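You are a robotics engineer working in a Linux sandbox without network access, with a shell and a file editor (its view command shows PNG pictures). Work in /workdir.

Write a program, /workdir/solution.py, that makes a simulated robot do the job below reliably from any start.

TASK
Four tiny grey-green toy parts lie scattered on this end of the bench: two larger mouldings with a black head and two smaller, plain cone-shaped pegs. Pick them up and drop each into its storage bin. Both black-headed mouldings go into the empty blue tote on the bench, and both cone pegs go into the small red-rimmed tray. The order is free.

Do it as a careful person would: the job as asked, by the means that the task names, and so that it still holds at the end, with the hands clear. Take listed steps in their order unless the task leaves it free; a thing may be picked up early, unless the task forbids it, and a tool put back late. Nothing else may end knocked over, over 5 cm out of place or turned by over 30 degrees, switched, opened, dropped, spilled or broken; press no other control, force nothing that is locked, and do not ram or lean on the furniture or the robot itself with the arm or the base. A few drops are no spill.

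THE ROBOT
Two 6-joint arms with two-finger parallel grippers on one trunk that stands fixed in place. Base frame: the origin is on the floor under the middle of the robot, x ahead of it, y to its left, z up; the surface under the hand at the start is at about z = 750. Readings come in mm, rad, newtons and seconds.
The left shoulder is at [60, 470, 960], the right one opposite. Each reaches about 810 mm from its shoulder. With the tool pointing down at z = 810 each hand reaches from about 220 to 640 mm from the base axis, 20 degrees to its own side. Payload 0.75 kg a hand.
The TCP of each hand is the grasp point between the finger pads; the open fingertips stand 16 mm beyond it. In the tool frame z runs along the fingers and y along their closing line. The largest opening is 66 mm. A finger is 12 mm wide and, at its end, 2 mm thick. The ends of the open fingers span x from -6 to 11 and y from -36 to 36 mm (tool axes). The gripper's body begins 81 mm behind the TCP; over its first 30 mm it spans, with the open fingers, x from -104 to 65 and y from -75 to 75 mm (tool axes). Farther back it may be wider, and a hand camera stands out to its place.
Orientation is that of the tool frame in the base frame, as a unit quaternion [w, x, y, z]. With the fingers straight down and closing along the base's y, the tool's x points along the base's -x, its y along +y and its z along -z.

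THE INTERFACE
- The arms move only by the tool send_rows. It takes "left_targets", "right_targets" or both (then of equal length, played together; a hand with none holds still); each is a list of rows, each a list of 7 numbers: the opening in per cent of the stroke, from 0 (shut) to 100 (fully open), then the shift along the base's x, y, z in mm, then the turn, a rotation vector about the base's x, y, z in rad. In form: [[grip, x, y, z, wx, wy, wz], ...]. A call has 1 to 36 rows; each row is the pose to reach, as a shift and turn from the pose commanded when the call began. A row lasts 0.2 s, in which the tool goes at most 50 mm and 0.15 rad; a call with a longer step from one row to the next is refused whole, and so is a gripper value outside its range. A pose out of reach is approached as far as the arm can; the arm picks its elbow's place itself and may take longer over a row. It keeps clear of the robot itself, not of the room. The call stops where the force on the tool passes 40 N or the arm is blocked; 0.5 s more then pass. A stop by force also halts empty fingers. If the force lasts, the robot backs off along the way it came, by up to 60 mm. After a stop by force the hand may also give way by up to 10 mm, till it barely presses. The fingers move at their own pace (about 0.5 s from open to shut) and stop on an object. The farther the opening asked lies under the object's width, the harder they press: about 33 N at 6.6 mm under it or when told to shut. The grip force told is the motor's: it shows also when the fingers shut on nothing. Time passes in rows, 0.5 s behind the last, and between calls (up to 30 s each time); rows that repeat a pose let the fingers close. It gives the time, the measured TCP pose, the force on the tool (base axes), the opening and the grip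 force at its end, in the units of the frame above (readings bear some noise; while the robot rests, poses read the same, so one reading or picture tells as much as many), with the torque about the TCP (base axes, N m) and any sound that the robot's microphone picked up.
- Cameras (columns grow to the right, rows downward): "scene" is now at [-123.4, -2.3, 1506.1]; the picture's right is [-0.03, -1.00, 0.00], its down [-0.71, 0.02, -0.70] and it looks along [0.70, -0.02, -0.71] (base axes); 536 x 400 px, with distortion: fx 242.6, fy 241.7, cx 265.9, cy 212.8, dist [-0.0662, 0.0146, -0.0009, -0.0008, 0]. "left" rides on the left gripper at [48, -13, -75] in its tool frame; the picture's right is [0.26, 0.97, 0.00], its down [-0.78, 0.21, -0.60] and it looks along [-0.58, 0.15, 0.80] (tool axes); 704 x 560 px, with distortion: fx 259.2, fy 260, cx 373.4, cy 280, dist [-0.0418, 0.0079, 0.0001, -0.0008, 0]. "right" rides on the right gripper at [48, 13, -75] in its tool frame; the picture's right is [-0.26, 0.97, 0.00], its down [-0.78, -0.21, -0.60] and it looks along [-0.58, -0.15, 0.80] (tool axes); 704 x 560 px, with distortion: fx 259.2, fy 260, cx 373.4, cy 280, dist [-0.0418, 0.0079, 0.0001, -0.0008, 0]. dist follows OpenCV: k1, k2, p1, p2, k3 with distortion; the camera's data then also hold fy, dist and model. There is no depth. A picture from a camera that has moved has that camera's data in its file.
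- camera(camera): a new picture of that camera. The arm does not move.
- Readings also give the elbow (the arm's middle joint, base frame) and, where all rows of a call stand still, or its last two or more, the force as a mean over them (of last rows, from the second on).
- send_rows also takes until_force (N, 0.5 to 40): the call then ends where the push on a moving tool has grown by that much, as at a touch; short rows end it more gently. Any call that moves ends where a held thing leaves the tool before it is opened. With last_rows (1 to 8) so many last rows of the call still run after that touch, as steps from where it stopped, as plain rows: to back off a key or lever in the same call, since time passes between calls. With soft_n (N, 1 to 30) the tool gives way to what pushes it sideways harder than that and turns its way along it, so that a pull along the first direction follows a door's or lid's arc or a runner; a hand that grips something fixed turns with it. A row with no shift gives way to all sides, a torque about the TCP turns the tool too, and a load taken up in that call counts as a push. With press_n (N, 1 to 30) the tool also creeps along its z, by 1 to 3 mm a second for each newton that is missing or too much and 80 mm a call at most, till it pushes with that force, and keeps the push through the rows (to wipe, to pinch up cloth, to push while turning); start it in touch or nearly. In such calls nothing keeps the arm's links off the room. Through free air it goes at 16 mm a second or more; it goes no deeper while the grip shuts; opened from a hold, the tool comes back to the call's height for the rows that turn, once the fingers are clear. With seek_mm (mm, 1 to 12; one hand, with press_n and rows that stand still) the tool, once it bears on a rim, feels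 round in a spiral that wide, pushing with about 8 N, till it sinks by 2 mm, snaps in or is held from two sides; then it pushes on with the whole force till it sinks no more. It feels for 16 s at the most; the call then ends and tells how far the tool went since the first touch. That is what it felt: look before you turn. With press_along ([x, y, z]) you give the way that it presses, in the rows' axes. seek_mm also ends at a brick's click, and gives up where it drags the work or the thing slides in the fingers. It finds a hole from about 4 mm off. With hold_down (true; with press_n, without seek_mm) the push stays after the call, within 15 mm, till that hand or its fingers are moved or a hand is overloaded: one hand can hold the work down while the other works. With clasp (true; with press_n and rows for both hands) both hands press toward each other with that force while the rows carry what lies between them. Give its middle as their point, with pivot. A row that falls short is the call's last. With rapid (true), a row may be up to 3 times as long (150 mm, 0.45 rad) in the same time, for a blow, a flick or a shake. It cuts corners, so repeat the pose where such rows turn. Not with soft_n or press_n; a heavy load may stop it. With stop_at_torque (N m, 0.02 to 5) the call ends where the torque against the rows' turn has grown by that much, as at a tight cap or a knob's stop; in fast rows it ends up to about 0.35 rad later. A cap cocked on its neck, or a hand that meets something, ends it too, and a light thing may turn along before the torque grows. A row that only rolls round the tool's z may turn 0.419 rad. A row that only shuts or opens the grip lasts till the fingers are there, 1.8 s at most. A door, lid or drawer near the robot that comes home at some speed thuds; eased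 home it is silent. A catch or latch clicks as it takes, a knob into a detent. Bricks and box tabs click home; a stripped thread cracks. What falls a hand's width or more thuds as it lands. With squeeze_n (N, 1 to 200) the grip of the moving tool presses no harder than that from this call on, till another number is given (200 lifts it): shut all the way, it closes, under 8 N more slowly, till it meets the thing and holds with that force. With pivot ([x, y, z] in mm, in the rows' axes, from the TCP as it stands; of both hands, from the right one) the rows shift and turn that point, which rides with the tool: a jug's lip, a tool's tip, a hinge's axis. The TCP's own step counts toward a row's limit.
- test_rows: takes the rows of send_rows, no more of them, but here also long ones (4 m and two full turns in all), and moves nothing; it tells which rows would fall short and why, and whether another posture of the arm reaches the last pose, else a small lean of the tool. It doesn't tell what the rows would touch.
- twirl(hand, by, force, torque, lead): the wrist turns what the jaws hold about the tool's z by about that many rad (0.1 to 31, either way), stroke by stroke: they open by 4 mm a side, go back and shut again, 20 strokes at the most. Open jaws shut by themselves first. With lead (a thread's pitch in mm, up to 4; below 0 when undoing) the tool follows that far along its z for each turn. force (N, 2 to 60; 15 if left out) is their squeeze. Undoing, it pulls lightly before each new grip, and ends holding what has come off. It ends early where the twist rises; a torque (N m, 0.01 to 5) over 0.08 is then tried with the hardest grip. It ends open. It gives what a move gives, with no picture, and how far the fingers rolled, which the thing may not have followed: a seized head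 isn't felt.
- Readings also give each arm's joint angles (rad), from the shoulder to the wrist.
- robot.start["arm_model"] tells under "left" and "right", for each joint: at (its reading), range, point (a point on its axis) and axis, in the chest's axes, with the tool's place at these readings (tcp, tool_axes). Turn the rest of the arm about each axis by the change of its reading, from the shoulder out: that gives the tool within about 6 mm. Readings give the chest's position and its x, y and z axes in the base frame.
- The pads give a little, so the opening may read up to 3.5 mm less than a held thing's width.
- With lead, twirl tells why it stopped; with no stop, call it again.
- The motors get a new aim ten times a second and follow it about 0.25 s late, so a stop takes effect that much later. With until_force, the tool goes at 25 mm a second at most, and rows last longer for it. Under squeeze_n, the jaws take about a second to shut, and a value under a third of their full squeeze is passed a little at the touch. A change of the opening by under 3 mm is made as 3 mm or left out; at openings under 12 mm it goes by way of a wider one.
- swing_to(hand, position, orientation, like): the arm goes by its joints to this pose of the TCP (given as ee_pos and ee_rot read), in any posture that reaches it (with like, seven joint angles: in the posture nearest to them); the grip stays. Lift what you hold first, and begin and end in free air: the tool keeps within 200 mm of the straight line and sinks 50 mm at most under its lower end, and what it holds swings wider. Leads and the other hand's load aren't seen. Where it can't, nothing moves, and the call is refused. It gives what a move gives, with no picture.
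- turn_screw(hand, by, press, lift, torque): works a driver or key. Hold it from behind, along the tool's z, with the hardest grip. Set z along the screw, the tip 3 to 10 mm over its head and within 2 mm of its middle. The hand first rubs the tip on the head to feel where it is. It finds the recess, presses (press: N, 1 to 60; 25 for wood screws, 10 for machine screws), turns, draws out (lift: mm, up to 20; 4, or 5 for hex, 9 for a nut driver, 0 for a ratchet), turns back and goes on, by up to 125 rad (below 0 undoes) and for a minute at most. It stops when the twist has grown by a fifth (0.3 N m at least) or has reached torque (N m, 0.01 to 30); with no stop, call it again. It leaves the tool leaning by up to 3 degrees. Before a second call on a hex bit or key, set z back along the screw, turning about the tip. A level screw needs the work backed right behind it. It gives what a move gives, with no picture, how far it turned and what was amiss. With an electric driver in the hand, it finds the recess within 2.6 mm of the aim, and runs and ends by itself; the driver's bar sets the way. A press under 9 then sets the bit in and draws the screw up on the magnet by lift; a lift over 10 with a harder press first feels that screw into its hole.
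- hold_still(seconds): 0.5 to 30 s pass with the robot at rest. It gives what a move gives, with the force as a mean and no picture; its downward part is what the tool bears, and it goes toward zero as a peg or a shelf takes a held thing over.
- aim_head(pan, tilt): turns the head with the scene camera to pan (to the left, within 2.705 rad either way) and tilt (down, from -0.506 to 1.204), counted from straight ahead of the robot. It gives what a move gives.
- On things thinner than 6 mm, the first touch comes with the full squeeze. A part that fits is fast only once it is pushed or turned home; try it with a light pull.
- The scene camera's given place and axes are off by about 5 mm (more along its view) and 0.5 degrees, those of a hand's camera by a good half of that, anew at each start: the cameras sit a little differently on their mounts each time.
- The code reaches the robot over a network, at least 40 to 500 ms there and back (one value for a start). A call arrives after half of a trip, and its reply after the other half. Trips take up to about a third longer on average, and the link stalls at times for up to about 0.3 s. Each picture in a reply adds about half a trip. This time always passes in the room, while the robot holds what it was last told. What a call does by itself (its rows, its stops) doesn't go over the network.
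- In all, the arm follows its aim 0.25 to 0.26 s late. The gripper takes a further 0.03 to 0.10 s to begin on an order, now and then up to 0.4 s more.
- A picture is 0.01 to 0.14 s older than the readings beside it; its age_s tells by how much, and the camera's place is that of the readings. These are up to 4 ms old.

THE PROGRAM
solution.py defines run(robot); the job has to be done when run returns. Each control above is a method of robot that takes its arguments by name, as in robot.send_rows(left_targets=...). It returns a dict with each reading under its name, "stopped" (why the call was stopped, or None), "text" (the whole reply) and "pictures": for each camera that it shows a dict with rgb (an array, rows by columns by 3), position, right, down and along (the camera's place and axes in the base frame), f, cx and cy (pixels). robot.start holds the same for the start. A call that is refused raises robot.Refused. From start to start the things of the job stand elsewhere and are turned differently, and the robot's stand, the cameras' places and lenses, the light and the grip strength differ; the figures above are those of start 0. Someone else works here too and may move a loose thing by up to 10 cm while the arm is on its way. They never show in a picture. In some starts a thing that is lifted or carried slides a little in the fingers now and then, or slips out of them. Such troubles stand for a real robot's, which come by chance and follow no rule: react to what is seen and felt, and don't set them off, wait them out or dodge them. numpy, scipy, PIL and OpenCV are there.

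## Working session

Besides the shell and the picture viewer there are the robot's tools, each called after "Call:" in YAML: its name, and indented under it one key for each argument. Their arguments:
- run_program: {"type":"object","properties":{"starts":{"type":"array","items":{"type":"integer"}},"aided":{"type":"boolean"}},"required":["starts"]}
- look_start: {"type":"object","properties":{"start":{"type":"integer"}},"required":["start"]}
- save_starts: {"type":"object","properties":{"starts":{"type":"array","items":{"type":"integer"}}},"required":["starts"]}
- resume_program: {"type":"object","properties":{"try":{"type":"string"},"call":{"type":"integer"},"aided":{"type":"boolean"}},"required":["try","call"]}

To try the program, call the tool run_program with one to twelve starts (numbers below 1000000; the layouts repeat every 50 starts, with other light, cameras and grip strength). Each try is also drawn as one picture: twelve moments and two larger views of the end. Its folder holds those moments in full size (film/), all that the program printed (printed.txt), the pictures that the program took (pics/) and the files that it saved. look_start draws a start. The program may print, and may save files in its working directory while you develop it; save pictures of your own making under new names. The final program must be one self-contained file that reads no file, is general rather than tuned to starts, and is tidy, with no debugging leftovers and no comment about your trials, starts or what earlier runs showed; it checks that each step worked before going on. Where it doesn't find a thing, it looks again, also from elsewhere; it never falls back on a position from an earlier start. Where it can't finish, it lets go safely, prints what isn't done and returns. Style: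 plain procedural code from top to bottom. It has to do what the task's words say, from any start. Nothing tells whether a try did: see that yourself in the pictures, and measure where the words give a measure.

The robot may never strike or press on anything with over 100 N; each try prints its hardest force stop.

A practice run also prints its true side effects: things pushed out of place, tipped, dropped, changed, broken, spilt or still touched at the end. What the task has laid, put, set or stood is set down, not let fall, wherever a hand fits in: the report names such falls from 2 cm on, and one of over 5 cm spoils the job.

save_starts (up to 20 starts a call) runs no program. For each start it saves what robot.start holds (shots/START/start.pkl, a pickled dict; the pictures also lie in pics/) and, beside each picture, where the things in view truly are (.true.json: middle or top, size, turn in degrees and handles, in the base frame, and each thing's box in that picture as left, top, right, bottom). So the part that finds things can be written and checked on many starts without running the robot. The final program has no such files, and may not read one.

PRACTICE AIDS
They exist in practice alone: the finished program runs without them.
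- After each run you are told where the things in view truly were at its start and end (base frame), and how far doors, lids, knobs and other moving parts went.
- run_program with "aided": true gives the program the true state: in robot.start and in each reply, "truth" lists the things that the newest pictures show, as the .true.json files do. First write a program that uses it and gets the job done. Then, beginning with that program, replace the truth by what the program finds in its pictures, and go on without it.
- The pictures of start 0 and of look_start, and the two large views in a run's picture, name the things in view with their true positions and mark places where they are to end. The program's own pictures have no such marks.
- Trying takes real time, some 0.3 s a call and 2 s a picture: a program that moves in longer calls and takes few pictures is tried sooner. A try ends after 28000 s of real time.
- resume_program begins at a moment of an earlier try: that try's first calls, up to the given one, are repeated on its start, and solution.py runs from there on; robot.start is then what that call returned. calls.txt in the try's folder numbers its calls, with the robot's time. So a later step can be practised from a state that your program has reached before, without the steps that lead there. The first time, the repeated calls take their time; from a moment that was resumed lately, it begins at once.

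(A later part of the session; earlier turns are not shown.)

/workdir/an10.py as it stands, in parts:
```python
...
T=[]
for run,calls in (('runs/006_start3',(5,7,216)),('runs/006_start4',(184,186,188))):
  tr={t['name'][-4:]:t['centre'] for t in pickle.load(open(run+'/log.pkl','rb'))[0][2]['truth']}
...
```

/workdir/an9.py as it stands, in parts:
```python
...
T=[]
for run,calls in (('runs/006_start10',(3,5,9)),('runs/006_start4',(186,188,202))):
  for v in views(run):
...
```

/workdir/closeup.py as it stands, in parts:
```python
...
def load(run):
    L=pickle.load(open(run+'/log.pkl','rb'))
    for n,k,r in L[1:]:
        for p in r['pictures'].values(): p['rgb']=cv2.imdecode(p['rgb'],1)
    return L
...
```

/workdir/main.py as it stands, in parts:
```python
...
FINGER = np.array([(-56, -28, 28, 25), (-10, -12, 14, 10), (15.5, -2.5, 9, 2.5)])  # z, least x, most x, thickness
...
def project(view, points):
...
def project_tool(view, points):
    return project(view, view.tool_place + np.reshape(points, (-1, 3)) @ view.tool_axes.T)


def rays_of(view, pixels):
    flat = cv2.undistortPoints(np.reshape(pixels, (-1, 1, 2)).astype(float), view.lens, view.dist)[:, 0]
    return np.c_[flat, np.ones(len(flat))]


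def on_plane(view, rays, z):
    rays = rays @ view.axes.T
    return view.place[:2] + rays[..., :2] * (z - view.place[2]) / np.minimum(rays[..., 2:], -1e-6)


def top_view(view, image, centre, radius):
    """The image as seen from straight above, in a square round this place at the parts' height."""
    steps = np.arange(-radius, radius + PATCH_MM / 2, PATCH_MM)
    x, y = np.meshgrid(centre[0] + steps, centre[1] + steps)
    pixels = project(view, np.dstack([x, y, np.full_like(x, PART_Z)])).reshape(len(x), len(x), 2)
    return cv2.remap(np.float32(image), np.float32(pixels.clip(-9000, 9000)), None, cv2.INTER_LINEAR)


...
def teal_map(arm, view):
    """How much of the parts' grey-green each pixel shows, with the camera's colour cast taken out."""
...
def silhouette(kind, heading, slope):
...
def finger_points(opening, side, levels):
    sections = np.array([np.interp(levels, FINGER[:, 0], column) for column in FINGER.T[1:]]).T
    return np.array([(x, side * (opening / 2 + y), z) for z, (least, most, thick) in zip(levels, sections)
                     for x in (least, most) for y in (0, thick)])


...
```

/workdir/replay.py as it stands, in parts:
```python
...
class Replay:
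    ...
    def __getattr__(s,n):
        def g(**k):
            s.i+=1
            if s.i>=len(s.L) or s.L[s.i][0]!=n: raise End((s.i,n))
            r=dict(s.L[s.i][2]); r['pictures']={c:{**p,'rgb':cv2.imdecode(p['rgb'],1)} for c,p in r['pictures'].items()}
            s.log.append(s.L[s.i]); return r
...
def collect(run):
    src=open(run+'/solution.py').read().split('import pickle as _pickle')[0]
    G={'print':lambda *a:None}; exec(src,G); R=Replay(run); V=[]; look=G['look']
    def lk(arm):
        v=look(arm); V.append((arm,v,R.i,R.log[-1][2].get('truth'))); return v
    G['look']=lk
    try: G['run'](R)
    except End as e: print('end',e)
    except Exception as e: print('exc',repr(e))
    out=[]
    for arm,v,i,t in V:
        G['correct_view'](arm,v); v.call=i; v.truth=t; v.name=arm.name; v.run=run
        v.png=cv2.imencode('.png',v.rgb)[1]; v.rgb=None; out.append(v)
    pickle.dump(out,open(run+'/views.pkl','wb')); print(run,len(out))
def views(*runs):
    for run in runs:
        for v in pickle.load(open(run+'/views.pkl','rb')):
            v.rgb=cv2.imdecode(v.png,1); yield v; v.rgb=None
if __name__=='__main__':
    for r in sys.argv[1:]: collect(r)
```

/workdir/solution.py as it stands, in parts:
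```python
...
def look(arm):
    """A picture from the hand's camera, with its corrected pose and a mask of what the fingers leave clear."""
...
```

```bash
cd /workdir && sed -n 800,840p main.py; ls runs/010_start0 runs/010_start4; wc -l runs/010_start*/trace.txt; head -c 1500 runs/010_start0/calls.txt; python3 -c "
import pickle
L=pickle.load(open('runs/010_start0/log.pkl','rb'))
print(len(L)); 
for n,k,r in L[:30]:
    if n=='camera':
        print(r.get('truth')); break
print(L[0][2].get('truth'))
"
```

```text
def attempt(what, step, job, *arguments):
    try:
        step(job, *arguments)
        return True
    except (Setback, job.robot.Refused) as setback:
        print(f"{what}: {setback}")
        return False


def run(robot):
    job = SimpleNamespace(robot=robot, arms=[new_arm(robot, "left", 1), new_arm(robot, "right", -1)],
                          bins=new_bins(), parts=[])
    for arm in job.arms:
        attempt("Clearing the view", make_way_for, job, arm)
    if attempt("Looking for the bins", find_bins, job):
        wide, fruitless = False, 0
        for rounds_left in reversed(range(ROUNDS)):
            if not attempt("Looking for the parts", take_stock, job, wide):
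                continue
            loose = [part for part in job.parts if not stored(job, part)]
            wide = len(job.parts) < 2 * EACH_KIND and not loose
            fruitless += wide
            if not rounds_left or fruitless > 2 or not (loose or wide):
                break
            for part in sorted(loose, key=lambda part: -part.xy[1]):
                attempt(f"Putting a {part.kind} away", put_away, job, part)
    for arm in job.arms:
        attempt("Clearing the hands", make_way_for, job, arm)
    for kind, box in job.bins.items():
        count = sum(part.kind == kind and stored(job, part) for part in job.parts)
        print(f"{'Done' if count == EACH_KIND else 'Not done'}: {count} of {EACH_KIND} {kind}s seen in the {box.name}.")
runs/010_start0:
calls.txt
film
film.png
log.pkl
pics
printed.txt
solution.py
trace.txt

runs/010_start4:
calls.txt
film
film.png
log.pkl
pics
printed.txt
solution.py
trace.txt
 1134 runs/010_start0/trace.txt
  396 runs/010_start4/trace.txt
 1530 total
1 3.6 s send_rows
2 6.3 s send_rows
3 6.8 s camera
4 10.3 s send_rows
5 10.7 s camera
6 13.6 s send_rows
7 14.0 s camera
8 17.8 s send_rows
9 18.2 s camera
10 21.5 s send_rows
11 22.0 s camera
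12 27.1 s send_rows
13 30.9 s send_rows
14 31.3 s camera
15 34.1 s send_rows
16 34.6 s camera
17 38.4 s send_rows
18 38.9 s camera
19 42.1 s send_rows
20 43.7 s send_rows
21 44.1 s camera
22 50.0 s send_rows
23 51.8 s send_rows
24 52.2 s test_rows
25 54.8 s send_rows
26 56.4 s send_rows
27 56.9 s camera
28 57.9 s test_rows
29 59.9 s send_rows
30 60.4 s camera
31 62.7 s send_rows
32 63.2 s camera
33 65.3 s send_rows
34 65.8 s camera
35 67.7 s send_rows
36 69.3 s send_rows
37 70.9 s send_rows
38 72.4 s send_rows
39 74.0 s send_rows
40 75.6 s send_rows
41 77.2 s send_rows
42 78.7 s send_rows
43 80.3 s send_rows
44 81.8 s send_rows
45 82.3 s camera
46 85.2 s send_rows
47 88.2 s send_rows
48 88.8 s test_rows
49 90.6 s send_rows
50 93.8 s send_rows
51 95.3 s send_rows
52 95.8 s camera
53 98.7 s send_rows
54 100.5 s send_rows
55 102.1 s send_rows
56 103.8 s send_rows
57 107.0 s send_rows
58 108.8 s send_rows
59 109.3 s camera
60 110.4 s test_rows
61 114.6 s send_rows
62 116.3 s send_rows
63 116.8 s camera
64 118.3 s test_rows
65 120.4 s send_rows
66 120.9 s camera
67 123.6 s send_rows
68 124.0 s camera
69 126.3 s send_rows
70 126.8 s camera
71 128.8 s send_rows
72 130.3 s send_rows
73 131.9 s send_rows
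74 133.5 s send_rows
75 135.1 s send_rows
76 136.6 s send_rows
77 138.2 s send_rows
78 139.81309
[{'name': 'black-headed moulding', 'centre': [416.0, 101.0, 757.0], 'size': [18.0, 13.0, 7.0], 'yaw': -11.0, 'tilt': 0, 'foot_top_z': [753.0, 760.0]}, {'name': 'empty blue tote', 'centre': [526.0, -79.0, 786.0], 'size': [310.0, 200.0, 68.0], 'yaw': -90.0, 'tilt': 1, 'foot_top_z': [750.0, 822.0]}, {'name': 'black-headed moulding', 'centre': [385.0, -114.0, 757.0], 'size': [18.0, 13.0, 7.0], 'yaw': -48.0, 'tilt': 0, 'foot_top_z': [753.0, 760.0]}, {'name': 'cone peg', 'centre': [323.0, 180.0, 755.0], 'size': [11.0, 6.0, 13.0], 'yaw': -90.0, 'tilt': 82, 'foot_top_z': [751.0, 759.0]}, {'name': 'small red tray', 'centre': [501.0, 213.0, 763.0], 'size': [200.0, 110.0, 22.0], 'yaw': -90.0, 'tilt': 2, 'foot_top_z': [750.0, 776.0]}, {'name': 'cone peg', 'centre': [308.0, 254.0, 755.0], 'size': [11.0, 6.0, 13.0], 'yaw': -20.0, 'tilt': 82, 'foot_top_z': [751.0, 759.0]}, {'name': 'green start button of the right fume booth', 'centre': [458.0, 554.0, 898.0], 'handles': [[450.0, 554.0, 898.0]], 'moves': 'slides', 'axis': [1.0, 0.0, 0.0], 'now': -0.0, 'shut_open': [0.0, 4.0]}, {'name': 'fan speed knob of the right fume booth', 'centre': [455.0, 548.0, 820.0], 'handles': [[452.0, 548.0, 820.0]], 'moves': 'turns', 'axis': [1.0, 0.0, 0.0], 'pivot': [468.0, 548.0, 820.0], 'now': 0.0, 'shut_open': [0.0, 120.0]}, {'name': 'steel paint mask with 4 windows', 'centre': [425.0, 710.0, 759.0], 'size': [95.0, 55.0, 12.0], 'yaw': -90.0, 'tilt': 0, 'foot_top_z': [753.0, 765.0]}]
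[{'name': 'black-headed moulding', 'centre': [416.0, 101.0, 757.0], 'size': [18.0, 13.0, 7.0], 'yaw': -11.0, 'tilt': 0, 'foot_top_z': [753.0, 760.0]}, {'name': 'empty blue tote', 'centre': [526.0, -79.0, 786.0], 'size': [310.0, 200.0, 68.0], 'yaw': -90.0, 'tilt': 1, 'foot_top_z': [750.0, 822.0]}, {'name': 'black-headed moulding', 'centre': [385.0, -114.0, 757.0], 'size': [18.0, 13.0, 7.0], 'yaw': -48.0, 'tilt': 0, 'foot_top_z': [753.0, 760.0]}, {'name': 'cone peg', 'centre': [323.0, 180.0, 755.0], 'size': [11.0, 6.0, 13.0], 'yaw': -90.0, 'tilt': 82, 'foot_top_z': [751.0, 759.0]}, {'name': 'small red tray', 'centre': [501.0, 213.0, 763.0], 'size': [200.0, 110.0, 22.0], 'yaw': -90.0, 'tilt': 2, 'foot_top_z': [750.0, 776.0]}, {'name': 'cone peg', 'centre': [308.0, 254.0, 755.0], 'size': [11.0, 6.0, 13.0], 'yaw': -20.0, 'tilt': 82, 'foot_top_z': [751.0, 759.0]}, {'name': 'red stop button of the right fume booth', 'centre': [458.0, 548.0, 985.0], 'handles': [[450.0, 548.0, 985.0]], 'moves': 'slides', 'axis': [1.0, 0.0, 0.0], 'now': -0.0, 'shut_open': [0.0, 4.0]}, {'name': 'green start button of the right fume booth', 'centre': [458.0, 554.0, 898.0], 'handles': [[450.0, 554.0, 898.0]], 'moves': 'slides', 'axis': [1.0, 0.0, 0.0], 'now': -0.0, 'shut_open': [0.0, 4.0]}, {'name': 'fan speed knob of the right fume booth', 'centre': [455.0, 548.0, 820.0], 'handles': [[452.0, 548.0, 820.0]], 'moves': 'turns', 'axis': [1.0, 0.0, 0.0], 'pivot': [468.0, 548.0, 820.0], 'now': 0.0, 'shut_open': [0.0, 120.0]}]
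```

```bash
cd /workdir && head -150 runs/010_start0/trace.txt | cut -c1-160
```

```text
  3    bin tote [523.6 -82.3  -0.2] from [499.4 -80.2   0. ] wrong 0.00 n 3476
  3    bin tray [502.4 205.3  -0. ] from [456.5 196.7   0. ] wrong 0.01 n 151
 11 mount left [ 2.2 -1.6 -0.1] [-0.1  0.4  0.1 -0.4]
 11    blob [ 398.7 -136.8] d 462 con 0.22 m 0.87 320 p 0.79 120
 11    blob [289. 239.] d 295 con 0.17 m 0.92 70 p 0.99 75
 11    blob [310.2 166.7] d 296 con 0.19 m 0.92 10 p 0.99 5
 11    blob [408.6  96.9] d 247 con 0.20 m 0.97 355 p 0.89 355
 11    blob [310.2 168.4] d 240 con 0.20 m 0.87 350 p 0.99 5
 11    blob [289.3 239.7] d 266 con 0.17 m 0.88 255 p 0.98 75
 11 joints left [ 0.   0.1  0.1 -0.5  0.2  0.4] 4 0.08
 11    blob [299.1 249.4] d 199 con 0.19 m 0.89 80 p 0.99 75
 11 joints left [ 0.  -0.1 -0.  -4.7  0.1 -1.7] 5 0.11
 11 joints left [ 0.  -0.1 -0.  -4.7  0.1 -1.7] 5 0.11
 11    bin tote [536.6 -66.2   1.5] from [523.6 -82.3  -0.2] wrong 0.00 n 5186
 11    bin tray [508.6 228.    1. ] from [502.4 205.3  -0. ] wrong 0.00 n 555
 21 mount right [-1.  -1.5  2. ] [-0.  -0.2  0.   0.2]
 21    blob [312.4 196.5] d 382 con 0.16 m 0.85 315 p 0.97 0
 21    blob [408.4 114. ] d 354 con 0.15 m 0.94 340 p 0.92 5
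 21    blob [ 378.7 -102.9] d 305 con 0.16 m 0.97 135 p 0.95 315
 21    blob [ 382.3 -106.9] d 238 con 0.16 m 0.97 310 p 0.92 325
 21 joints right [-0.  -0.2 -0.1 -1.7  1.1  0.4] 2 0.27
 21    blob [416.8 101.3] d 249 con 0.20 m 0.91 350 p 0.79 10
 21    blob [ 388.  -117.7] d 246 con 0.21 m 0.92 305 p 0.80 125
 21 joints right [-0.  -0.2 -0.1 -1.9  0.6  0.9] 5 0.24
 21 joints right [-0.  -0.2 -0.1 -1.9  0.6  0.9] 5 0.24
 21    bin tote [531.8 -80.5   0.5] from [536.6 -66.2   1.5] wrong 0.00 n 10623
 21    bin tray [506.6 213.1  -0.4] from [508.6 228.    1. ] wrong 0.00 n 155
 21 PART peg [331.  190.5] 5 lead -0.10 
 21 PART peg [314.5 264.7] 75 lead -0.09 
 21 PART moulding [ 390.  -116.2] 310 lead 0.06 
 21 PART moulding [425.3 113.4] 355 lead 0.08 
 21    arm left grip 0.1 end 0.0
 23 FETCH peg [314.5 264.7] left
 27    bin tray [507.1 213.1  -0.3] from [506.6 213.1  -0.4] wrong 0.00 n 81
 27    blob [314.  264.1] d 188 con 0.19 m 0.90 85 p 0.98 70
 27    blob [331.  190.6] d 205 con 0.20 m 0.91 25 p 0.99 0
 28 grip [314.  264.1 753. ] [-20.   0.   0.] cost 0.0 room 40
 30    blob [314.2 263.9] d 155 con 0.20 m 0.88 90 p 0.98 70
 30 joints left [ 0.  -0.1 -0.  -4.7  0.  -1.7] 7 0.09
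 32    blob [314.7 263.8] d 129 con 0.20 m 0.88 95 p 0.98 70
 32 joints left [-0.  -0.1 -0.  -4.7 -0.  -1.8] 8 0.1
 34    blob [314.9 263.8] d 111 con 0.20 m 0.87 95 p 0.98 70
 34 joints left [-0.  -0.1 -0.  -4.8 -0.  -1.7] 9 0.09
 35    step [  0.8  -1.2 765.3] 5.64
 36    step [  0.5   0.3 762.7] 4.45
 37    step [ -1.    0.2 760.7] 5.38
 38    step [ -0.8  -0.3 759.1] 5.55
 39    step [ -0.9   1.1 756.6] 5.78
 40    step [  1.1  -0.3 755.4] 5.69
 41    step [  2.1  -1.4 754.6] 8.82
 42    step [  2.1  -1.3 754.6] 9.0
 44    touch [  2.   -1.3 754.7] 4.1
 45    blob [314.8 263.8] d 99 con 0.20 m 0.85 100 p 0.97 70
 45 between True 2.3 0.4 z 754.7
 46 shut 12.9
 47 lifted 12.7
 48 end [507.1 213.1 766. ] [-9.9  0.   0. ] cost 0.0 room 23
 52    bin tote [538.2 -68.2   0.5] from [531.8 -80.5   0.5] wrong 0.00 n 4642
 52    bin tray [508.5 227.2   0.9] from [507.1 213.1  -0.3] wrong 0.00 n 1076
 55 release [502.8 213.1 763.3] 12.7 3.9
 59    blob [505.4 221.6] d 200 con 0.18 m 0.90 90 p 0.99 80
 59    arm left grip 0.3 end 0.6
 59 FETCH peg [331.  190.5] left
 63    bin tote [543.5 -65.6   0.9] from [538.2 -68.2   0.5] wrong 0.00 n 131
 63    bin tray [512.  241.    0.2] from [508.5 227.2   0.9] wrong 0.00 n 382
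 63    blob [334.1 190.6] d 191 con 0.21 m 0.90 15 p 0.99 0
 63    blob [512.4 219.3] d 273 con 0.19 m 0.92 130 p 0.98 80
 64 grip [334.1 190.6 753. ] [-90.   0.   0.] cost 0.0 room 33
 66    blob [333.9 190. ] d 165 con 0.21 m 0.88 15 p 0.99 0
 66    blob [513.2 218.8] d 251 con 0.20 m 0.91 130 p 0.97 80
 66 joints left [-0.  -0.  -0.  -4.7 -0.1 -1.8] 11 0.1
 68    blob [181.7 183.4] d 187 con 0.57 m 0.54 300 p 0.45 255
 68    blob [333.6 189.6] d 127 con 0.21 m 0.87 25 p 0.99 0
 68 joints left [-0.  -0.  -0.  -4.6 -0.1 -1.8] 12 0.13
 70    blob [333.4 189.6] d 114 con 0.21 m 0.86 25 p 0.99 0
 70 joints left [-0.  -0.  -0.  -4.6 -0.1 -1.8] 13 0.12
 71    step [ -1.2   2.4 765. ] 4.74
 72    step [  0.8   0.6 763.8] 4.0
 73    step [  0.2  -0.3 762.2] 4.82
 74    step [ -0.8  -0.4 760. ] 4.45
 75    step [ -2.1   0.3 756.4] 4.04
 76    step [  0.   -1.8 754.9] 5.14
 77    step [  0.6  -1.9 754.5] 8.94
 79    touch [  0.4  -1.9 754.6] 4.07
 80    blob [333.5 189.8] d 99 con 0.21 m 0.85 30 p 0.98 0
 80 between True 2.2 -0.3 z 754.6
 81 shut 4.6
 82 lifted 4.6
 83 end [518.4 260.3 766. ] [-6.9  0.   0. ] cost 0.4 room 20
 87    bin tote [534.8 -64.8   2.4] from [543.5 -65.6   0.9] wrong 0.00 n 2354
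 87    bin tray [507.6 227.3   1.2] from [512.  241.    0.2] wrong 0.00 n 1205
 90 release [514.6 259.  762.3] 4.6 4.01
 94    blob [504.5 219.7] d 201 con 0.18 m 0.89 90 p 0.98 80
 94    blob [508.  249.2] d 199 con 0.18 m 0.89 235 p 0.99 245
 94    arm left grip 4.1 no end
 94 FETCH moulding [425.3 113.4] left
 98    bin tote [537.6 -68.6   0.2] from [534.8 -64.8   2.4] wrong 0.00 n 1222
 98    bin tray [511.5 225.6   1.5] from [507.6 227.3   1.2] wrong 0.00 n 558
 98    blob [427.6 113.7] d 181 con 0.22 m 0.96 350 p 0.82 335
 98    blob [510.2 221.5] d 220 con 0.21 m 0.89 120 p 0.98 80
 99 grip [430.8 112.2 753. ] [-25. -30.  -0.] cost 2.9 room 17
104    bin tote [539.4 -67.    2.3] from [537.6 -68.6   0.2] wrong 0.00 n 3560
104    bin tray [511.6 225.    1.3] from [511.5 225.6   1.5] wrong 0.00 n 464
104    blob [427.  113.5] d 172 con 0.22 m 0.93 350 p 0.79 350
104    blob [514.  251.8] d 255 con 0.20 m 0.93 185 p 0.96 240
104    blob [510.3 222. ] d 237 con 0.19 m 0.91 140 p 0.98 80
105 grip [430.2 112.  753. ] [-25. -30.  -0.] cost 2.9 room 17
107    blob [427.2 113.8] d 149 con 0.22 m 0.91 350 p 0.79 170
107 joints left [-0.  -0.  -0.  -4.6 -0.1 -1.9] 15 0.12
109    blob [423.3 115.2] d 117 con 0.21 m 0.88 145 p 0.80 170
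109 joints left [-0.  -0.4 -0.1 -4.6 -0.1 -1.9] 16 0.32
111    blob [428.2 113.8] d 109 con 0.20 m 0.90 135 p 0.80 175
111 joints left [-0.  -0.6 -0.1 -4.7 -0.1 -2. ] 17 0.32
112    step [ -1.2  -0.3 764.7] 6.4
113    step [  0.4   0.7 762.9] 7.15
114    step [  1.1  -0.2 762.9] 11.78
117    touch [  1.4  -0.9 762.9] 5.93
118    blob [431.2 112.1] d 103 con 0.21 m 0.88 125 p 0.77 165
118 between True 0.8 -0.1 z 762.9
125    bin tote [550.  -69.8   3.4] from [539.4 -67.    2.3] wrong 0.00 n 1270
125    bin tray [516.6 223.4   1. ] from [511.6 225.    1.3] wrong 0.00 n 549
125    blob [430.8 111.4] d 181 con 0.22 m 0.95 350 p 0.81 335
125    blob [515.6 221.9] d 220 con 0.21 m 0.90 115 p 0.98 80
126 grip [434.2 110.5 753. ] [-15. -30.  -0.] cost 1.9 room 20
130    bin tote [545.5 -72.7   1.1] from [550.  -69.8   3.4] wrong 0.01 n 4963
130    bin tray [517.2 227.3   1.3] from [516.6 223.4   1. ] wrong 0.00 n 456
130    blob [430.8 112.2] d 173 con 0.22 m 0.90 350 p 0.76 350
130    blob [517.3 224.3] d 249 con 0.19 m 0.92 140 p 0.97 80
131 grip [434.1 111.3 753. ] [-15. -30.  -0.] cost 1.7 room 20
133    blob [427.6 112.4] d 147 con 0.21 m 0.88 180 p 0.77 175
133 joints left [-0.  -0.6 -0.1 -4.6 -0.1 -2.1] 19 0.38
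135    blob [429.6 111.2] d 121 con 0.21 m 0.88 215 p 0.77 175
135 joints left [-0.  -0.5 -0.1 -4.5 -0.1 -1.9] 20 0.39
137    blob [429.4 111. ] d 109 con 0.20 m 0.89 210 p 0.78 175
137 joints left [-0.  -0.5 -0.1 -4.5 -0.1 -1.9] 21 0.4
138    step [ -1.5  -1.2 764.3] 5.61
139    step [  0.3  -0.8 763.1] 6.16
140    step [  0.9  -0.5 762.3] 4.88
141    step [  1.1  -0.5 762.2] 6.23
142    step [  1.2  -0.6 762.1] 10.57
144    touch [  1.   -0.6 762.2] 5.43
145    blob [429.9 111. ] d 103 con 0.20 m 0.90 215 p 0.77 170
145 between True 0.0 0.5 z 762.2
152    bin tote [548.7 -67.9   3.4] from [545.5 -72.7   1.1] wrong 0.00 n 1285
152    bin tray [514.5 223.4   1.3] from [517.2 227.3   1.3] wrong 0.00 n 559
152    blob [517.2 252. ] d 241 con 0.20 m 0.92 190 p 0.95 245
152    blob [430.  111.1] d 186 con 0.22 m 0.95 350 p 0.83 345
152    blob [513.5 221.5] d 226 con 0.21 m 0.90 115 p 0.98 80
153 grip [433.3 109.9 753. ] [-20. -30.  -0.] cost 2.3 room 19
157    bin tote [545.9 -73.2   1.6] from [548.7 -67.9   3.4] wrong 0.01 n 4264
```

```bash
cd /workdir && cat > ds.py <<'EOF'
"""dataset of hand views with rgb + truth, poses corrected with the run's calibration at the end"""
import pickle,sys,cv2,numpy as np,os
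from types import SimpleNamespace
from replay import Replay, End
def collect(run):
    src=open(run+'/solution.py').read().split('import pickle as _pickle')[0]
    G={'print':lambda *a:None,'dbg':lambda *a:None}; exec(src,G); R=Replay(run); V=[]; look=G['look']
    def lk(arm):
        v=look(arm)
        png=R.log[-1][2]['pictures'][arm.name]['rgb']
        V.append(SimpleNamespace(png=png,call=R.i,truth=R.log[-1][2].get('truth'),name=arm.name,run=run,lens=v.lens,dist=v.dist,place=v.place,axes=v.axes,
             tool_place=v.tool_place,tool_axes=v.tool_axes,width=v.width,clear=cv2.imencode('.png',np.uint8(v.clear))[1],cast=arm.cast.copy(),v=v,arm=arm))
        return v
    G['look']=lk
    try: G['run'](R)
    except End as e: print('end',e)
    except Exception as e: print('exc',repr(e))
    for w in V:
        G['correct_view'](w.arm,w.v); w.place,w.axes,w.tool_place,w.tool_axes=w.v.place,w.v.axes,w.v.tool_place,w.v.tool_axes
        w.cast=w.arm.cast.copy(); del w.v,w.arm
    pickle.dump(V,open(run+'/ds.pkl','wb')); print(run,len(V))
def load(*runs):
    for run in runs:
        for w in pickle.load(open(run+'/ds.pkl','rb')):
            v=SimpleNamespace(**vars(w))
            v.rgb=cv2.imdecode(w.png,1)
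            logs=np.log(cv2.GaussianBlur(v.rgb.astype(np.float32),(0,0),0.6)+12)
            v.red,v.green,v.blue=logs[...,0],logs[...,1],logs[...,2]
            v.clear=cv2.imdecode(w.clear,0)>0
            yield v
if __name__=='__main__':
    for r in sys.argv[1:]: collect(r)
EOF
(time python3 ds.py runs/010_start0) 2>&1 | tail -5 &
(time python3 ds.py runs/010_start4) 2>&1 | tail -5; wait
python3 - <<'EOF'
import pickle
v=pickle.load(open('/workdir/runs/007_start4/views.pkl','rb'))
print(len(v), list(vars(v[0]).keys()))
EOF
```

```text
runs/010_start4 97

real	1m4.526s
user	1m2.383s
sys	0m1.127s
runs/010_start0 300

real	2m18.157s
user	2m31.215s
sys	0m1.303s
73 ['rgb', 'lens', 'dist', 'place', 'axes', 'lines', 'width', 'read_axes', 'read_place', 'tool_place', 'tool_axes', 'call', 'truth', 'name', 'run', 'png']
```

```bash
cd /workdir && cat > lib.py <<'EOF'
import pickle,cv2,numpy as np,ds
from types import SimpleNamespace
def program(path='main.py',verbose=False):
    G={'dbg':(print if verbose else lambda *a:None),'__name__':'prog'}; exec(open(path).read(),G); return SimpleNamespace(**G),G
def old_views(M,*runs):
    for run in runs:
        for w in pickle.load(open(run+'/views.pkl','rb')):
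            v=SimpleNamespace(**vars(w)); v.rgb=cv2.imdecode(w.png,1)
            logs=np.log(cv2.GaussianBlur(v.rgb.astype(np.float32),(0,0),0.6)+12)
            v.red,v.green,v.blue=logs[...,0],logs[...,1],logs[...,2]
            clear=np.ones(v.red.shape,np.uint8)
            for side in (-1, 1):
                pixels = M.project_tool(v, M.finger_points(v.width, side, M.FINGER[:, 0]))
                end = pixels[-4:].mean(0)
                outline = np.vstack([pixels, end + 4 * (pixels[:-4] - end)]).clip(-9000, 9000)
                cv2.fillConvexPoly(clear, cv2.convexHull(np.int32(outline)), 0)
            v.clear = cv2.erode(clear, np.ones((3, 3)), borderValue=0) > 0
            yield v
def where(t,truth):
    for b in truth:
        if 'tote' in b['name'] and abs(t['centre'][0]-b['centre'][0])<95 and abs(t['centre'][1]-b['centre'][1])<150: return 'tote'
        if 'tray' in b['name'] and abs(t['centre'][0]-b['centre'][0])<55 and abs(t['centre'][1]-b['centre'][1])<100: return 'tray'
    return 'mat'
def parts(truth):
    return [t for t in truth or [] if 'moulding' in t['name'] or 'peg' in t['name']]
EOF
cat > t1.py <<'EOF'
from lib import *
M,G=program()
T=[]
import itertools
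for v in itertools.chain(ds.load('runs/010_start0','runs/010_start4'),old_views(M,*['runs/'+r for r in ('006_start10','006_start3','006_start4','007_start10','007_start21','007_start4')])):
    for t in parts(v.truth):
        if where(t,v.truth)=='tote' and t['centre'][2]<765:
            px=M.project(v,t['centre'])[0]
            if not(20<px[0]<680 and 20<px[1]<540): continue
            p=np.dstack([M.top_view(v,v.rgb[...,c],np.array(t['centre'][:2]),28) for c in (2,1,0)])
            p=np.uint8(np.clip(p*1.3,0,255)); p=cv2.resize(p,(150,150))
            cv2.putText(p,'%s %d %s %d'%(v.run[-2:],v.call,t['name'][0],np.linalg.norm(v.place-t['centre'])),(2,12),0,0.4,(0,255,255)); T.append(p)
print(len(T)); T=T[::max(1,len(T)//60+1)]
while len(T)%10: T.append(T[0]*0)
cv2.imwrite('v.png',np.vstack([np.hstack(T[i:i+10]) for i in range(0,len(T),10)]))
EOF
ls runs/*/views.pkl; python3 t1.py
```

```text
runs/005_start15/views.pkl
runs/005_start3/views.pkl
runs/006_start10/views.pkl
runs/006_start3/views.pkl
runs/006_start4/views.pkl
runs/007_start10/views.pkl
runs/007_start21/views.pkl
runs/007_start4/views.pkl
321
```

View /workdir/v.png

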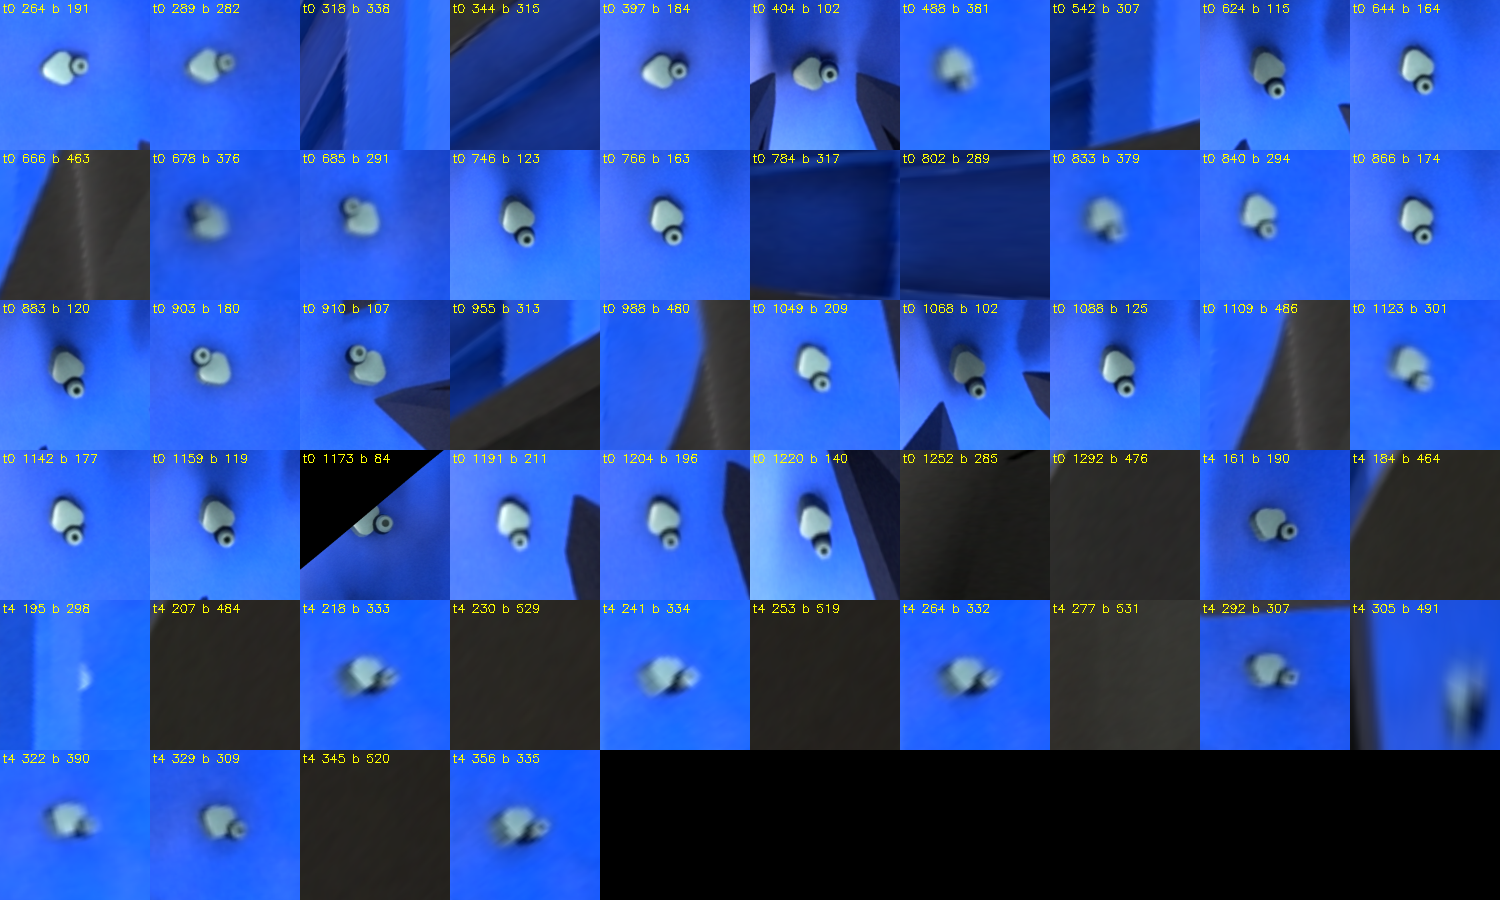

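```bash
cd /workdir && cat > t2.py <<'EOF'
from lib import *
import itertools,sys
M,G=program()
S=[]
for v in itertools.chain(ds.load('runs/010_start0','runs/010_start4'),old_views(M,*['runs/'+r for r in ('005_start15','005_start3','006_start10','006_start3','006_start4','007_start10','007_start21','007_start4')])):
    S.append(v.call)
    cyan,blue=v.green-v.red,v.blue-v.green
    for t in parts(v.truth):
        if t['centre'][2]<765 and where(t,v.truth)!='tote':
            px=M.project(v,t['centre'])[0]
            if not(20<px[0]<680 and 20<px[1]<540): continue
            if not v.clear[int(px[1]),int(px[0])]: continue
            p=np.dstack([M.top_view(v,v.rgb[...,c],np.array(t['centre'][:2]),28) for c in (2,1,0)])
            p=np.uint8(np.clip((p/255)**0.8*1.2*255,0,255)); p=cv2.resize(p,(150,150))
            cv2.putText(p,'%s %d %s %d'%(v.run[5:8]+v.run[-2:],v.call,t['name'][0],np.linalg.norm(v.place-t['centre'])),(2,12),0,0.4,(0,255,255)); S[-1]=None
            G.setdefault('T',{}).setdefault((t['name'][0],where(t,v.truth)),[]).append(p)
T=[]
for k,n in ((('b','mat'),30),(('c','mat'),10),(('c','tray'),20)):
    L=G['T'][k]; print(k,len(L)); T+=[L[i] for i in np.linspace(0,len(L)-1,n).astype(int)]
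cv2.imwrite('v.png',np.vstack([np.hstack(T[i:i+10]) for i in range(0,len(T),10)]))
EOF
python3 t2.py
```

```text
('b', 'mat') 350
('c', 'mat') 605
('c', 'tray') 228
```

View /workdir/v.png

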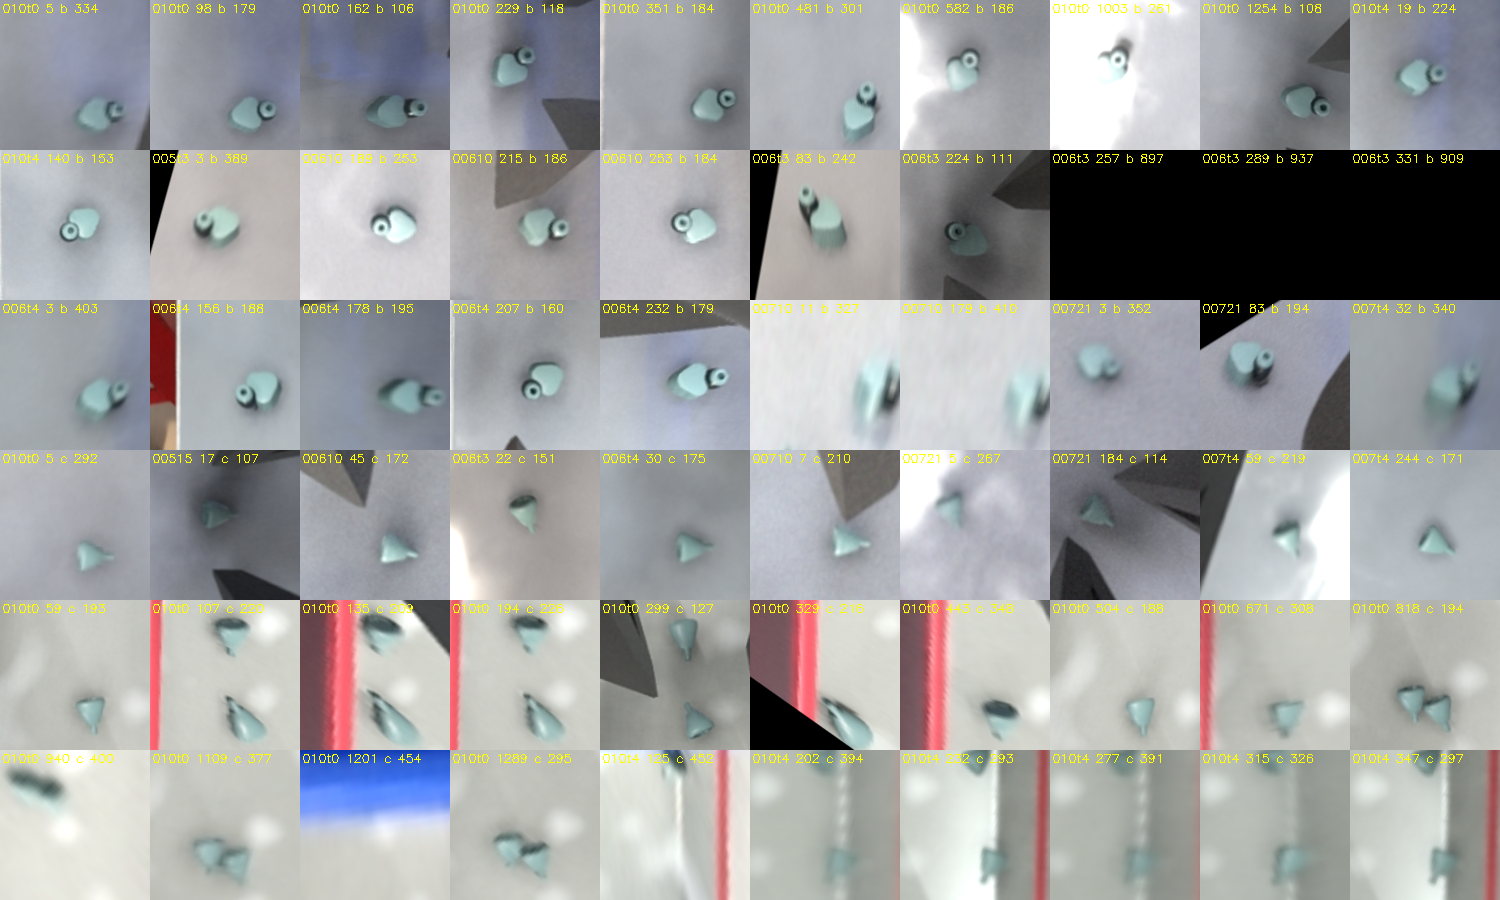

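```bash
cd /workdir && cat > t3.py <<'EOF'
# labelled patches: rectified log channels round each true part (re-centred on the blob)
from lib import *
import itertools,sys
M,G=program()
P=[]; arm=SimpleNamespace(cast=np.zeros(2))
for v in itertools.chain(ds.load('runs/010_start0','runs/010_start4'),old_views(M,*['runs/'+r for r in ('005_start15','005_start3','006_start10','006_start3','006_start4','007_start10','007_start21','007_start4')])):
    M.teal_map(arm,v)
    cyan,blue=v.green-v.red-arm.cast[0],v.blue-v.green-arm.cast[1]
    det=((cyan-1.0*np.maximum(blue,0))>0.08)&(v.green>np.log(34))&(blue<0.4)&v.clear
    n,lab,st,cen=cv2.connectedComponentsWithStats(np.uint8(det))
    if n<2: continue
    xy=M.on_plane(v,M.rays_of(v,cen[1:]),M.PART_Z); area=st[1:,4]
    ps=parts(v.truth)
    for t in ps:
        if t['centre'][2]>765: continue
        d=np.linalg.norm(xy-t['centre'][:2],axis=1); ok=(d<24)&(area>=8)
        if not ok.any(): continue
        k=np.argmax(area*ok); c=xy[k]
        if np.linalg.norm(c-v.place[:2])>1.4*(v.place[2]-M.PART_Z): continue
        if M.top_view(v,v.clear,c,16)[28:-28,28:-28].mean()<0.97: continue
        near=min([np.linalg.norm(np.subtract(u['centre'],t['centre'])) for u in ps if u is not t]+[99])
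        P.append(SimpleNamespace(run=v.run,call=v.call,kind='moulding' if 'mould' in t['name'] else 'peg',where=where(t,v.truth),t=t,near=near,c=c,
            place=v.place,lens=v.lens,cyan=M.top_view(v,cyan,c,16),blue=M.top_view(v,blue,c,16),green=M.top_view(v,v.green,c,16),clear=M.top_view(v,v.clear,c,16),
            range=np.linalg.norm(np.r_[c,M.PART_Z]-v.place),arm=v.name))
pickle.dump(P,open('patches.pkl','wb'))
import collections; print(collections.Counter((p.kind,p.where,p.t['tilt']//20*20) for p in P))
EOF
python3 t3.py
cat > t4.py <<'EOF'
from lib import *
P=pickle.load(open('patches.pkl','rb'))
rows=[]
for k,w in (('moulding','mat'),('moulding','tote'),('peg','mat'),('peg','tray')):
    L=sorted([p for p in P if p.kind==k and p.where==w],key=lambda p:p.range); L=[L[i] for i in (np.linspace(0,1,11)**1.5*(len(L)-1)).astype(int)]
    rows.append(np.hstack([np.clip(p.cyan*400+80,0,255) for p in L]) if w!='tote' else np.hstack([np.clip(p.cyan*200,0,255) for p in L]))
    rows.append(np.hstack([np.clip(p.blue*400+128,0,255) for p in L]) if w!='tote' else np.hstack([np.clip(p.blue*200+30,0,255) for p in L]))
    for p in L[::3]:
        r=np.hypot(*np.indices(p.cyan.shape)-64)/4
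        print(k,w,int(p.range),'centre cyan %.2f blue %.2f g %.0f'%tuple([np.median(p.cyan[r<2]),np.median(p.blue[r<2]),np.exp(np.median(p.green[r<2]))-12]),'ground %.2f %.2f g %.0f'%(np.median(p.cyan[r>12]),np.median(p.blue[r>12]),np.exp(np.median(p.green[r>12]))-12))
cv2.imwrite('v.png',np.uint8(np.vstack(rows)))
EOF
python3 t4.py
```

```text
Counter({('peg', 'mat', 80): 485, ('moulding', 'mat', 0): 272, ('moulding', 'tote', 0): 204, ('peg', 'tray', 80): 175, ('peg', 'mat', 60): 14, ('peg', 'mat', 180): 12})
moulding mat 86 centre cyan 0.19 blue -0.04 g 169 ground 0.00 0.01 g 145
moulding mat 113 centre cyan 0.21 blue -0.04 g 86 ground 0.01 0.01 g 73
moulding mat 168 centre cyan 0.17 blue -0.04 g 130 ground 0.00 0.00 g 120
moulding mat 262 centre cyan 0.20 blue -0.03 g 128 ground 0.01 0.01 g 108
moulding tote 97 centre cyan 0.21 blue 0.07 g 97 ground 0.44 0.81 g 68
moulding tote 123 centre cyan 0.22 blue 0.06 g 112 ground 0.67 0.89 g 88
moulding tote 182 centre cyan 0.22 blue 0.03 g 142 ground 0.67 0.87 g 82
moulding tote 323 centre cyan 0.22 blue 0.04 g 128 ground 0.64 0.84 g 70
peg mat 93 centre cyan 0.22 blue -0.06 g 128 ground 0.01 0.01 g 118
peg mat 108 centre cyan 0.18 blue -0.07 g 85 ground -0.02 -0.01 g 94
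peg mat 153 centre cyan 0.22 blue -0.06 g 124 ground 0.01 0.01 g 97
peg mat 199 centre cyan 0.20 blue -0.06 g 132 ground 0.01 0.01 g 109
peg tray 94 centre cyan 0.22 blue 0.01 g 97 ground -0.00 -0.02 g 127
peg tray 184 centre cyan 0.17 blue 0.00 g 84 ground 0.00 -0.02 g 136
peg tray 293 centre cyan 0.23 blue 0.02 g 98 ground 0.02 -0.00 g 152
peg tray 372 centre cyan 0.18 blue -0.05 g 153 ground -0.00 -0.07 g 151
```

View /workdir/v.png

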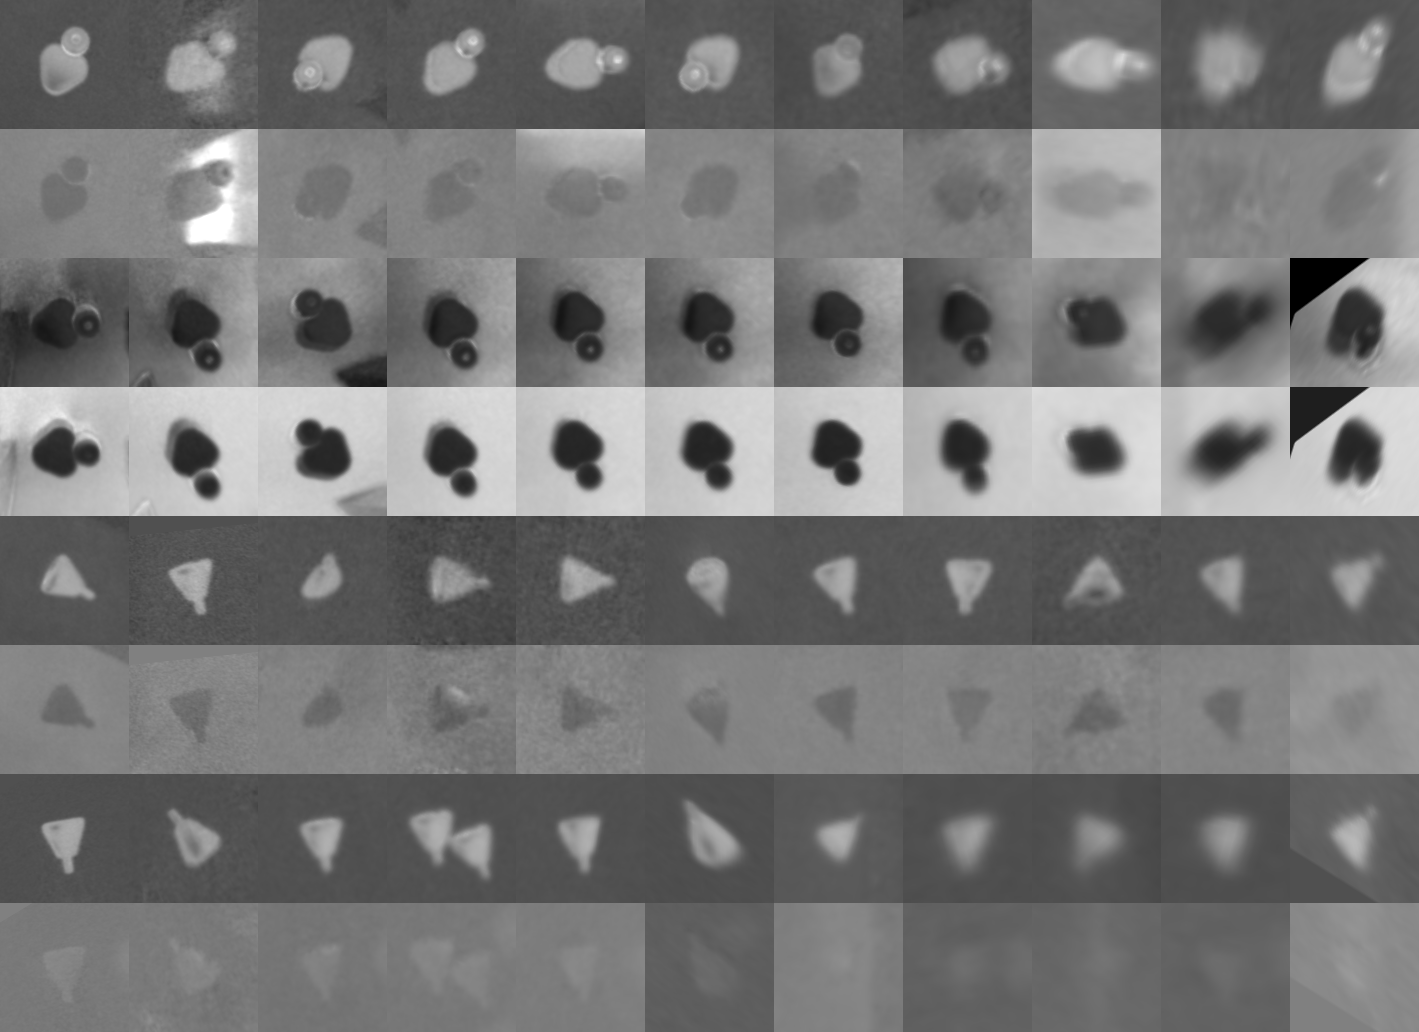

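```bash
cd /workdir && cat > t5.py <<'EOF'
from lib import *
import sys
from scipy.optimize import minimize
cv2.setNumThreads(1)
M,G=program()
P=pickle.load(open('patches.pkl','rb'))
R=np.hypot(*np.indices((129,129))-64)/4
def pmap(p):
    gc,gb=np.median(p.cyan[R>12]),np.median(p.blue[R>12])
    m=(gb-p.blue)/4 if gb>0.35 else p.cyan-gc-np.maximum(p.blue-gb,0)
    return np.float32(np.clip(m,0,0.22)*(p.clear>0.5))
def shape(kind,q):
    if kind=='moulding':
        x1,r1,x2,y2,r2,hb,h0,xh,rh,ht,hl=q
        return [[(x,y,h,r) for h in (h0,hb) for x,y,r in ((x1,0,r1),(x2,y2,r2),(x2,-y2,r2))],[(xh,0,hl,rh),(xh,0,ht,rh)]]
    xb,w,hb,top,xt,xn,wn,hn,xp,hp,r,rp,hlow=q
    return [[(xb,w,hb,r),(xb,-w,hb,r),(xt,0,top,r),(xb-0.4,0,hlow,r),(xn,wn,hn,r),(xn,-wn,hn,r)],[(xn,0,hn,rp),(xp,0,hp,rp)]]
Q={'moulding':[-4.8,3.6,-1.1,2.9,3.3,4.5,0.5,4.8,2.8,6.5,2],'peg':[-5.3,4.5,3,5.5,-5,1.5,1.6,2,5.6,1.2,0.9,0.9,0.5]}
def score(p,kind,h):
    way=np.r_[p.c,M.PART_Z]-p.place; blur=np.linalg.norm(way)/p.lens[0,0]/0.25
    t=cv2.GaussianBlur(M.silhouette(kind,h,way[:2]/-way[2]),(0,0),blur*BL[0])
    return cv2.matchTemplate(p.m,t,cv2.TM_CCOEFF_NORMED).max()
BL=[1.0]
if __name__=='__main__':
    kind=sys.argv[1]; rng=np.random.default_rng(0)
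    L=[p for p in P if p.kind==kind and p.near>22 and p.t['tilt']<120]
    slope=np.array([np.linalg.norm(p.c-p.place[:2])/(p.place[2]-756) for p in L])
    w=np.array([ (0.3+s)*(0.4 if p.run.endswith('010_start0') else 1)*(0.5 if p.where!='mat' else 1) for p,s in zip(L,slope)])
    L=[L[i] for i in rng.choice(len(L),90,replace=False,p=w/w.sum())]
    for p in L: p.m=pmap(p)
    q=np.array(Q[kind],float)
    for it in range(3):
        G['SHAPES'][kind]=shape(kind,q)
        for p in L:
            hs=np.arange(0,360,4); s=[score(p,kind,h) for h in hs]; p.h=hs[np.argmax(s)]; p.s=max(s)
        print('mean',np.mean([p.s for p in L]),np.percentile([p.s for p in L],[0,10,50]),flush=True)
        def f(x):
            G['SHAPES'][kind]=shape(kind,np.r_[x[:-1]]); BL[0]=max(x[-1],0.3)
            return -np.mean([max(score(p,kind,p.h),0.85) for p in L])+2e-4*np.sum((x[:-1]-Q[kind])**2)
        x=np.r_[q,BL[0]]; fx=f(x)
        for step in (0.5,0.25,0.12):
            for rep in range(2):
                for i in range(len(x)):
                    for sg in (1,-1):
                        y=x.copy(); y[i]+=sg*step*(0.4 if i==len(x)-1 else 1); fy=f(y)
                        if fy<fx: x,fx=y,fy; break
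        q=x[:-1]; BL[0]=x[-1]; print(kind,fx,x.round(2).tolist(),flush=True)
EOF
timeout 560 python3 t5.py moulding > m.txt & timeout 560 python3 t5.py peg > p.txt; wait; cat m.txt p.txt
```

```text
mean 0.97370166 [0.78295684 0.96154495 0.97978827]
moulding -0.9778688069596014 [-4.93, 3.72, -1.1, 2.78, 3.3, 4.5, 0.5, 4.8, 2.8, 6.5, 3.25, 1.35]
mean 0.97825295 [0.80847573 0.9668026  0.98279229]
moulding -0.9786397502694362 [-4.81, 3.72, -0.98, 2.78, 3.3, 4.5, 0.38, 4.92, 2.8, 6.5, 3.5, 1.3]
mean 0.97868425 [0.80821759 0.96724162 0.98307776]
moulding -0.9787131357520549 [-4.81, 3.72, -0.86, 2.78, 3.3, 4.38, 0.38, 4.92, 2.8, 6.5, 3.62, 1.3]
mean 0.97036284 [0.87590617 0.94445993 0.97805217]
peg -0.9761928362702942 [-5.8, 4.62, 2.75, 6.12, -5.5, 1.74, 1.48, 1.75, 5.6, 1.45, 0.9, 0.9, 0.62, 1.4]
mean 0.9765527 [0.89599973 0.952621   0.98409668]
peg -0.9763553126016236 [-5.8, 4.62, 2.63, 5.99, -5.5, 1.74, 1.48, 1.75, 5.6, 1.57, 0.9, 0.9, 0.62, 1.4]
mean 0.97660685 [0.8969357  0.95156121 0.98431149]
peg -0.9763763535305786 [-5.8, 4.62, 2.63, 5.99, -5.5, 1.74, 1.48, 1.87, 5.6, 1.57, 0.9, 0.9, 0.62, 1.35]
```

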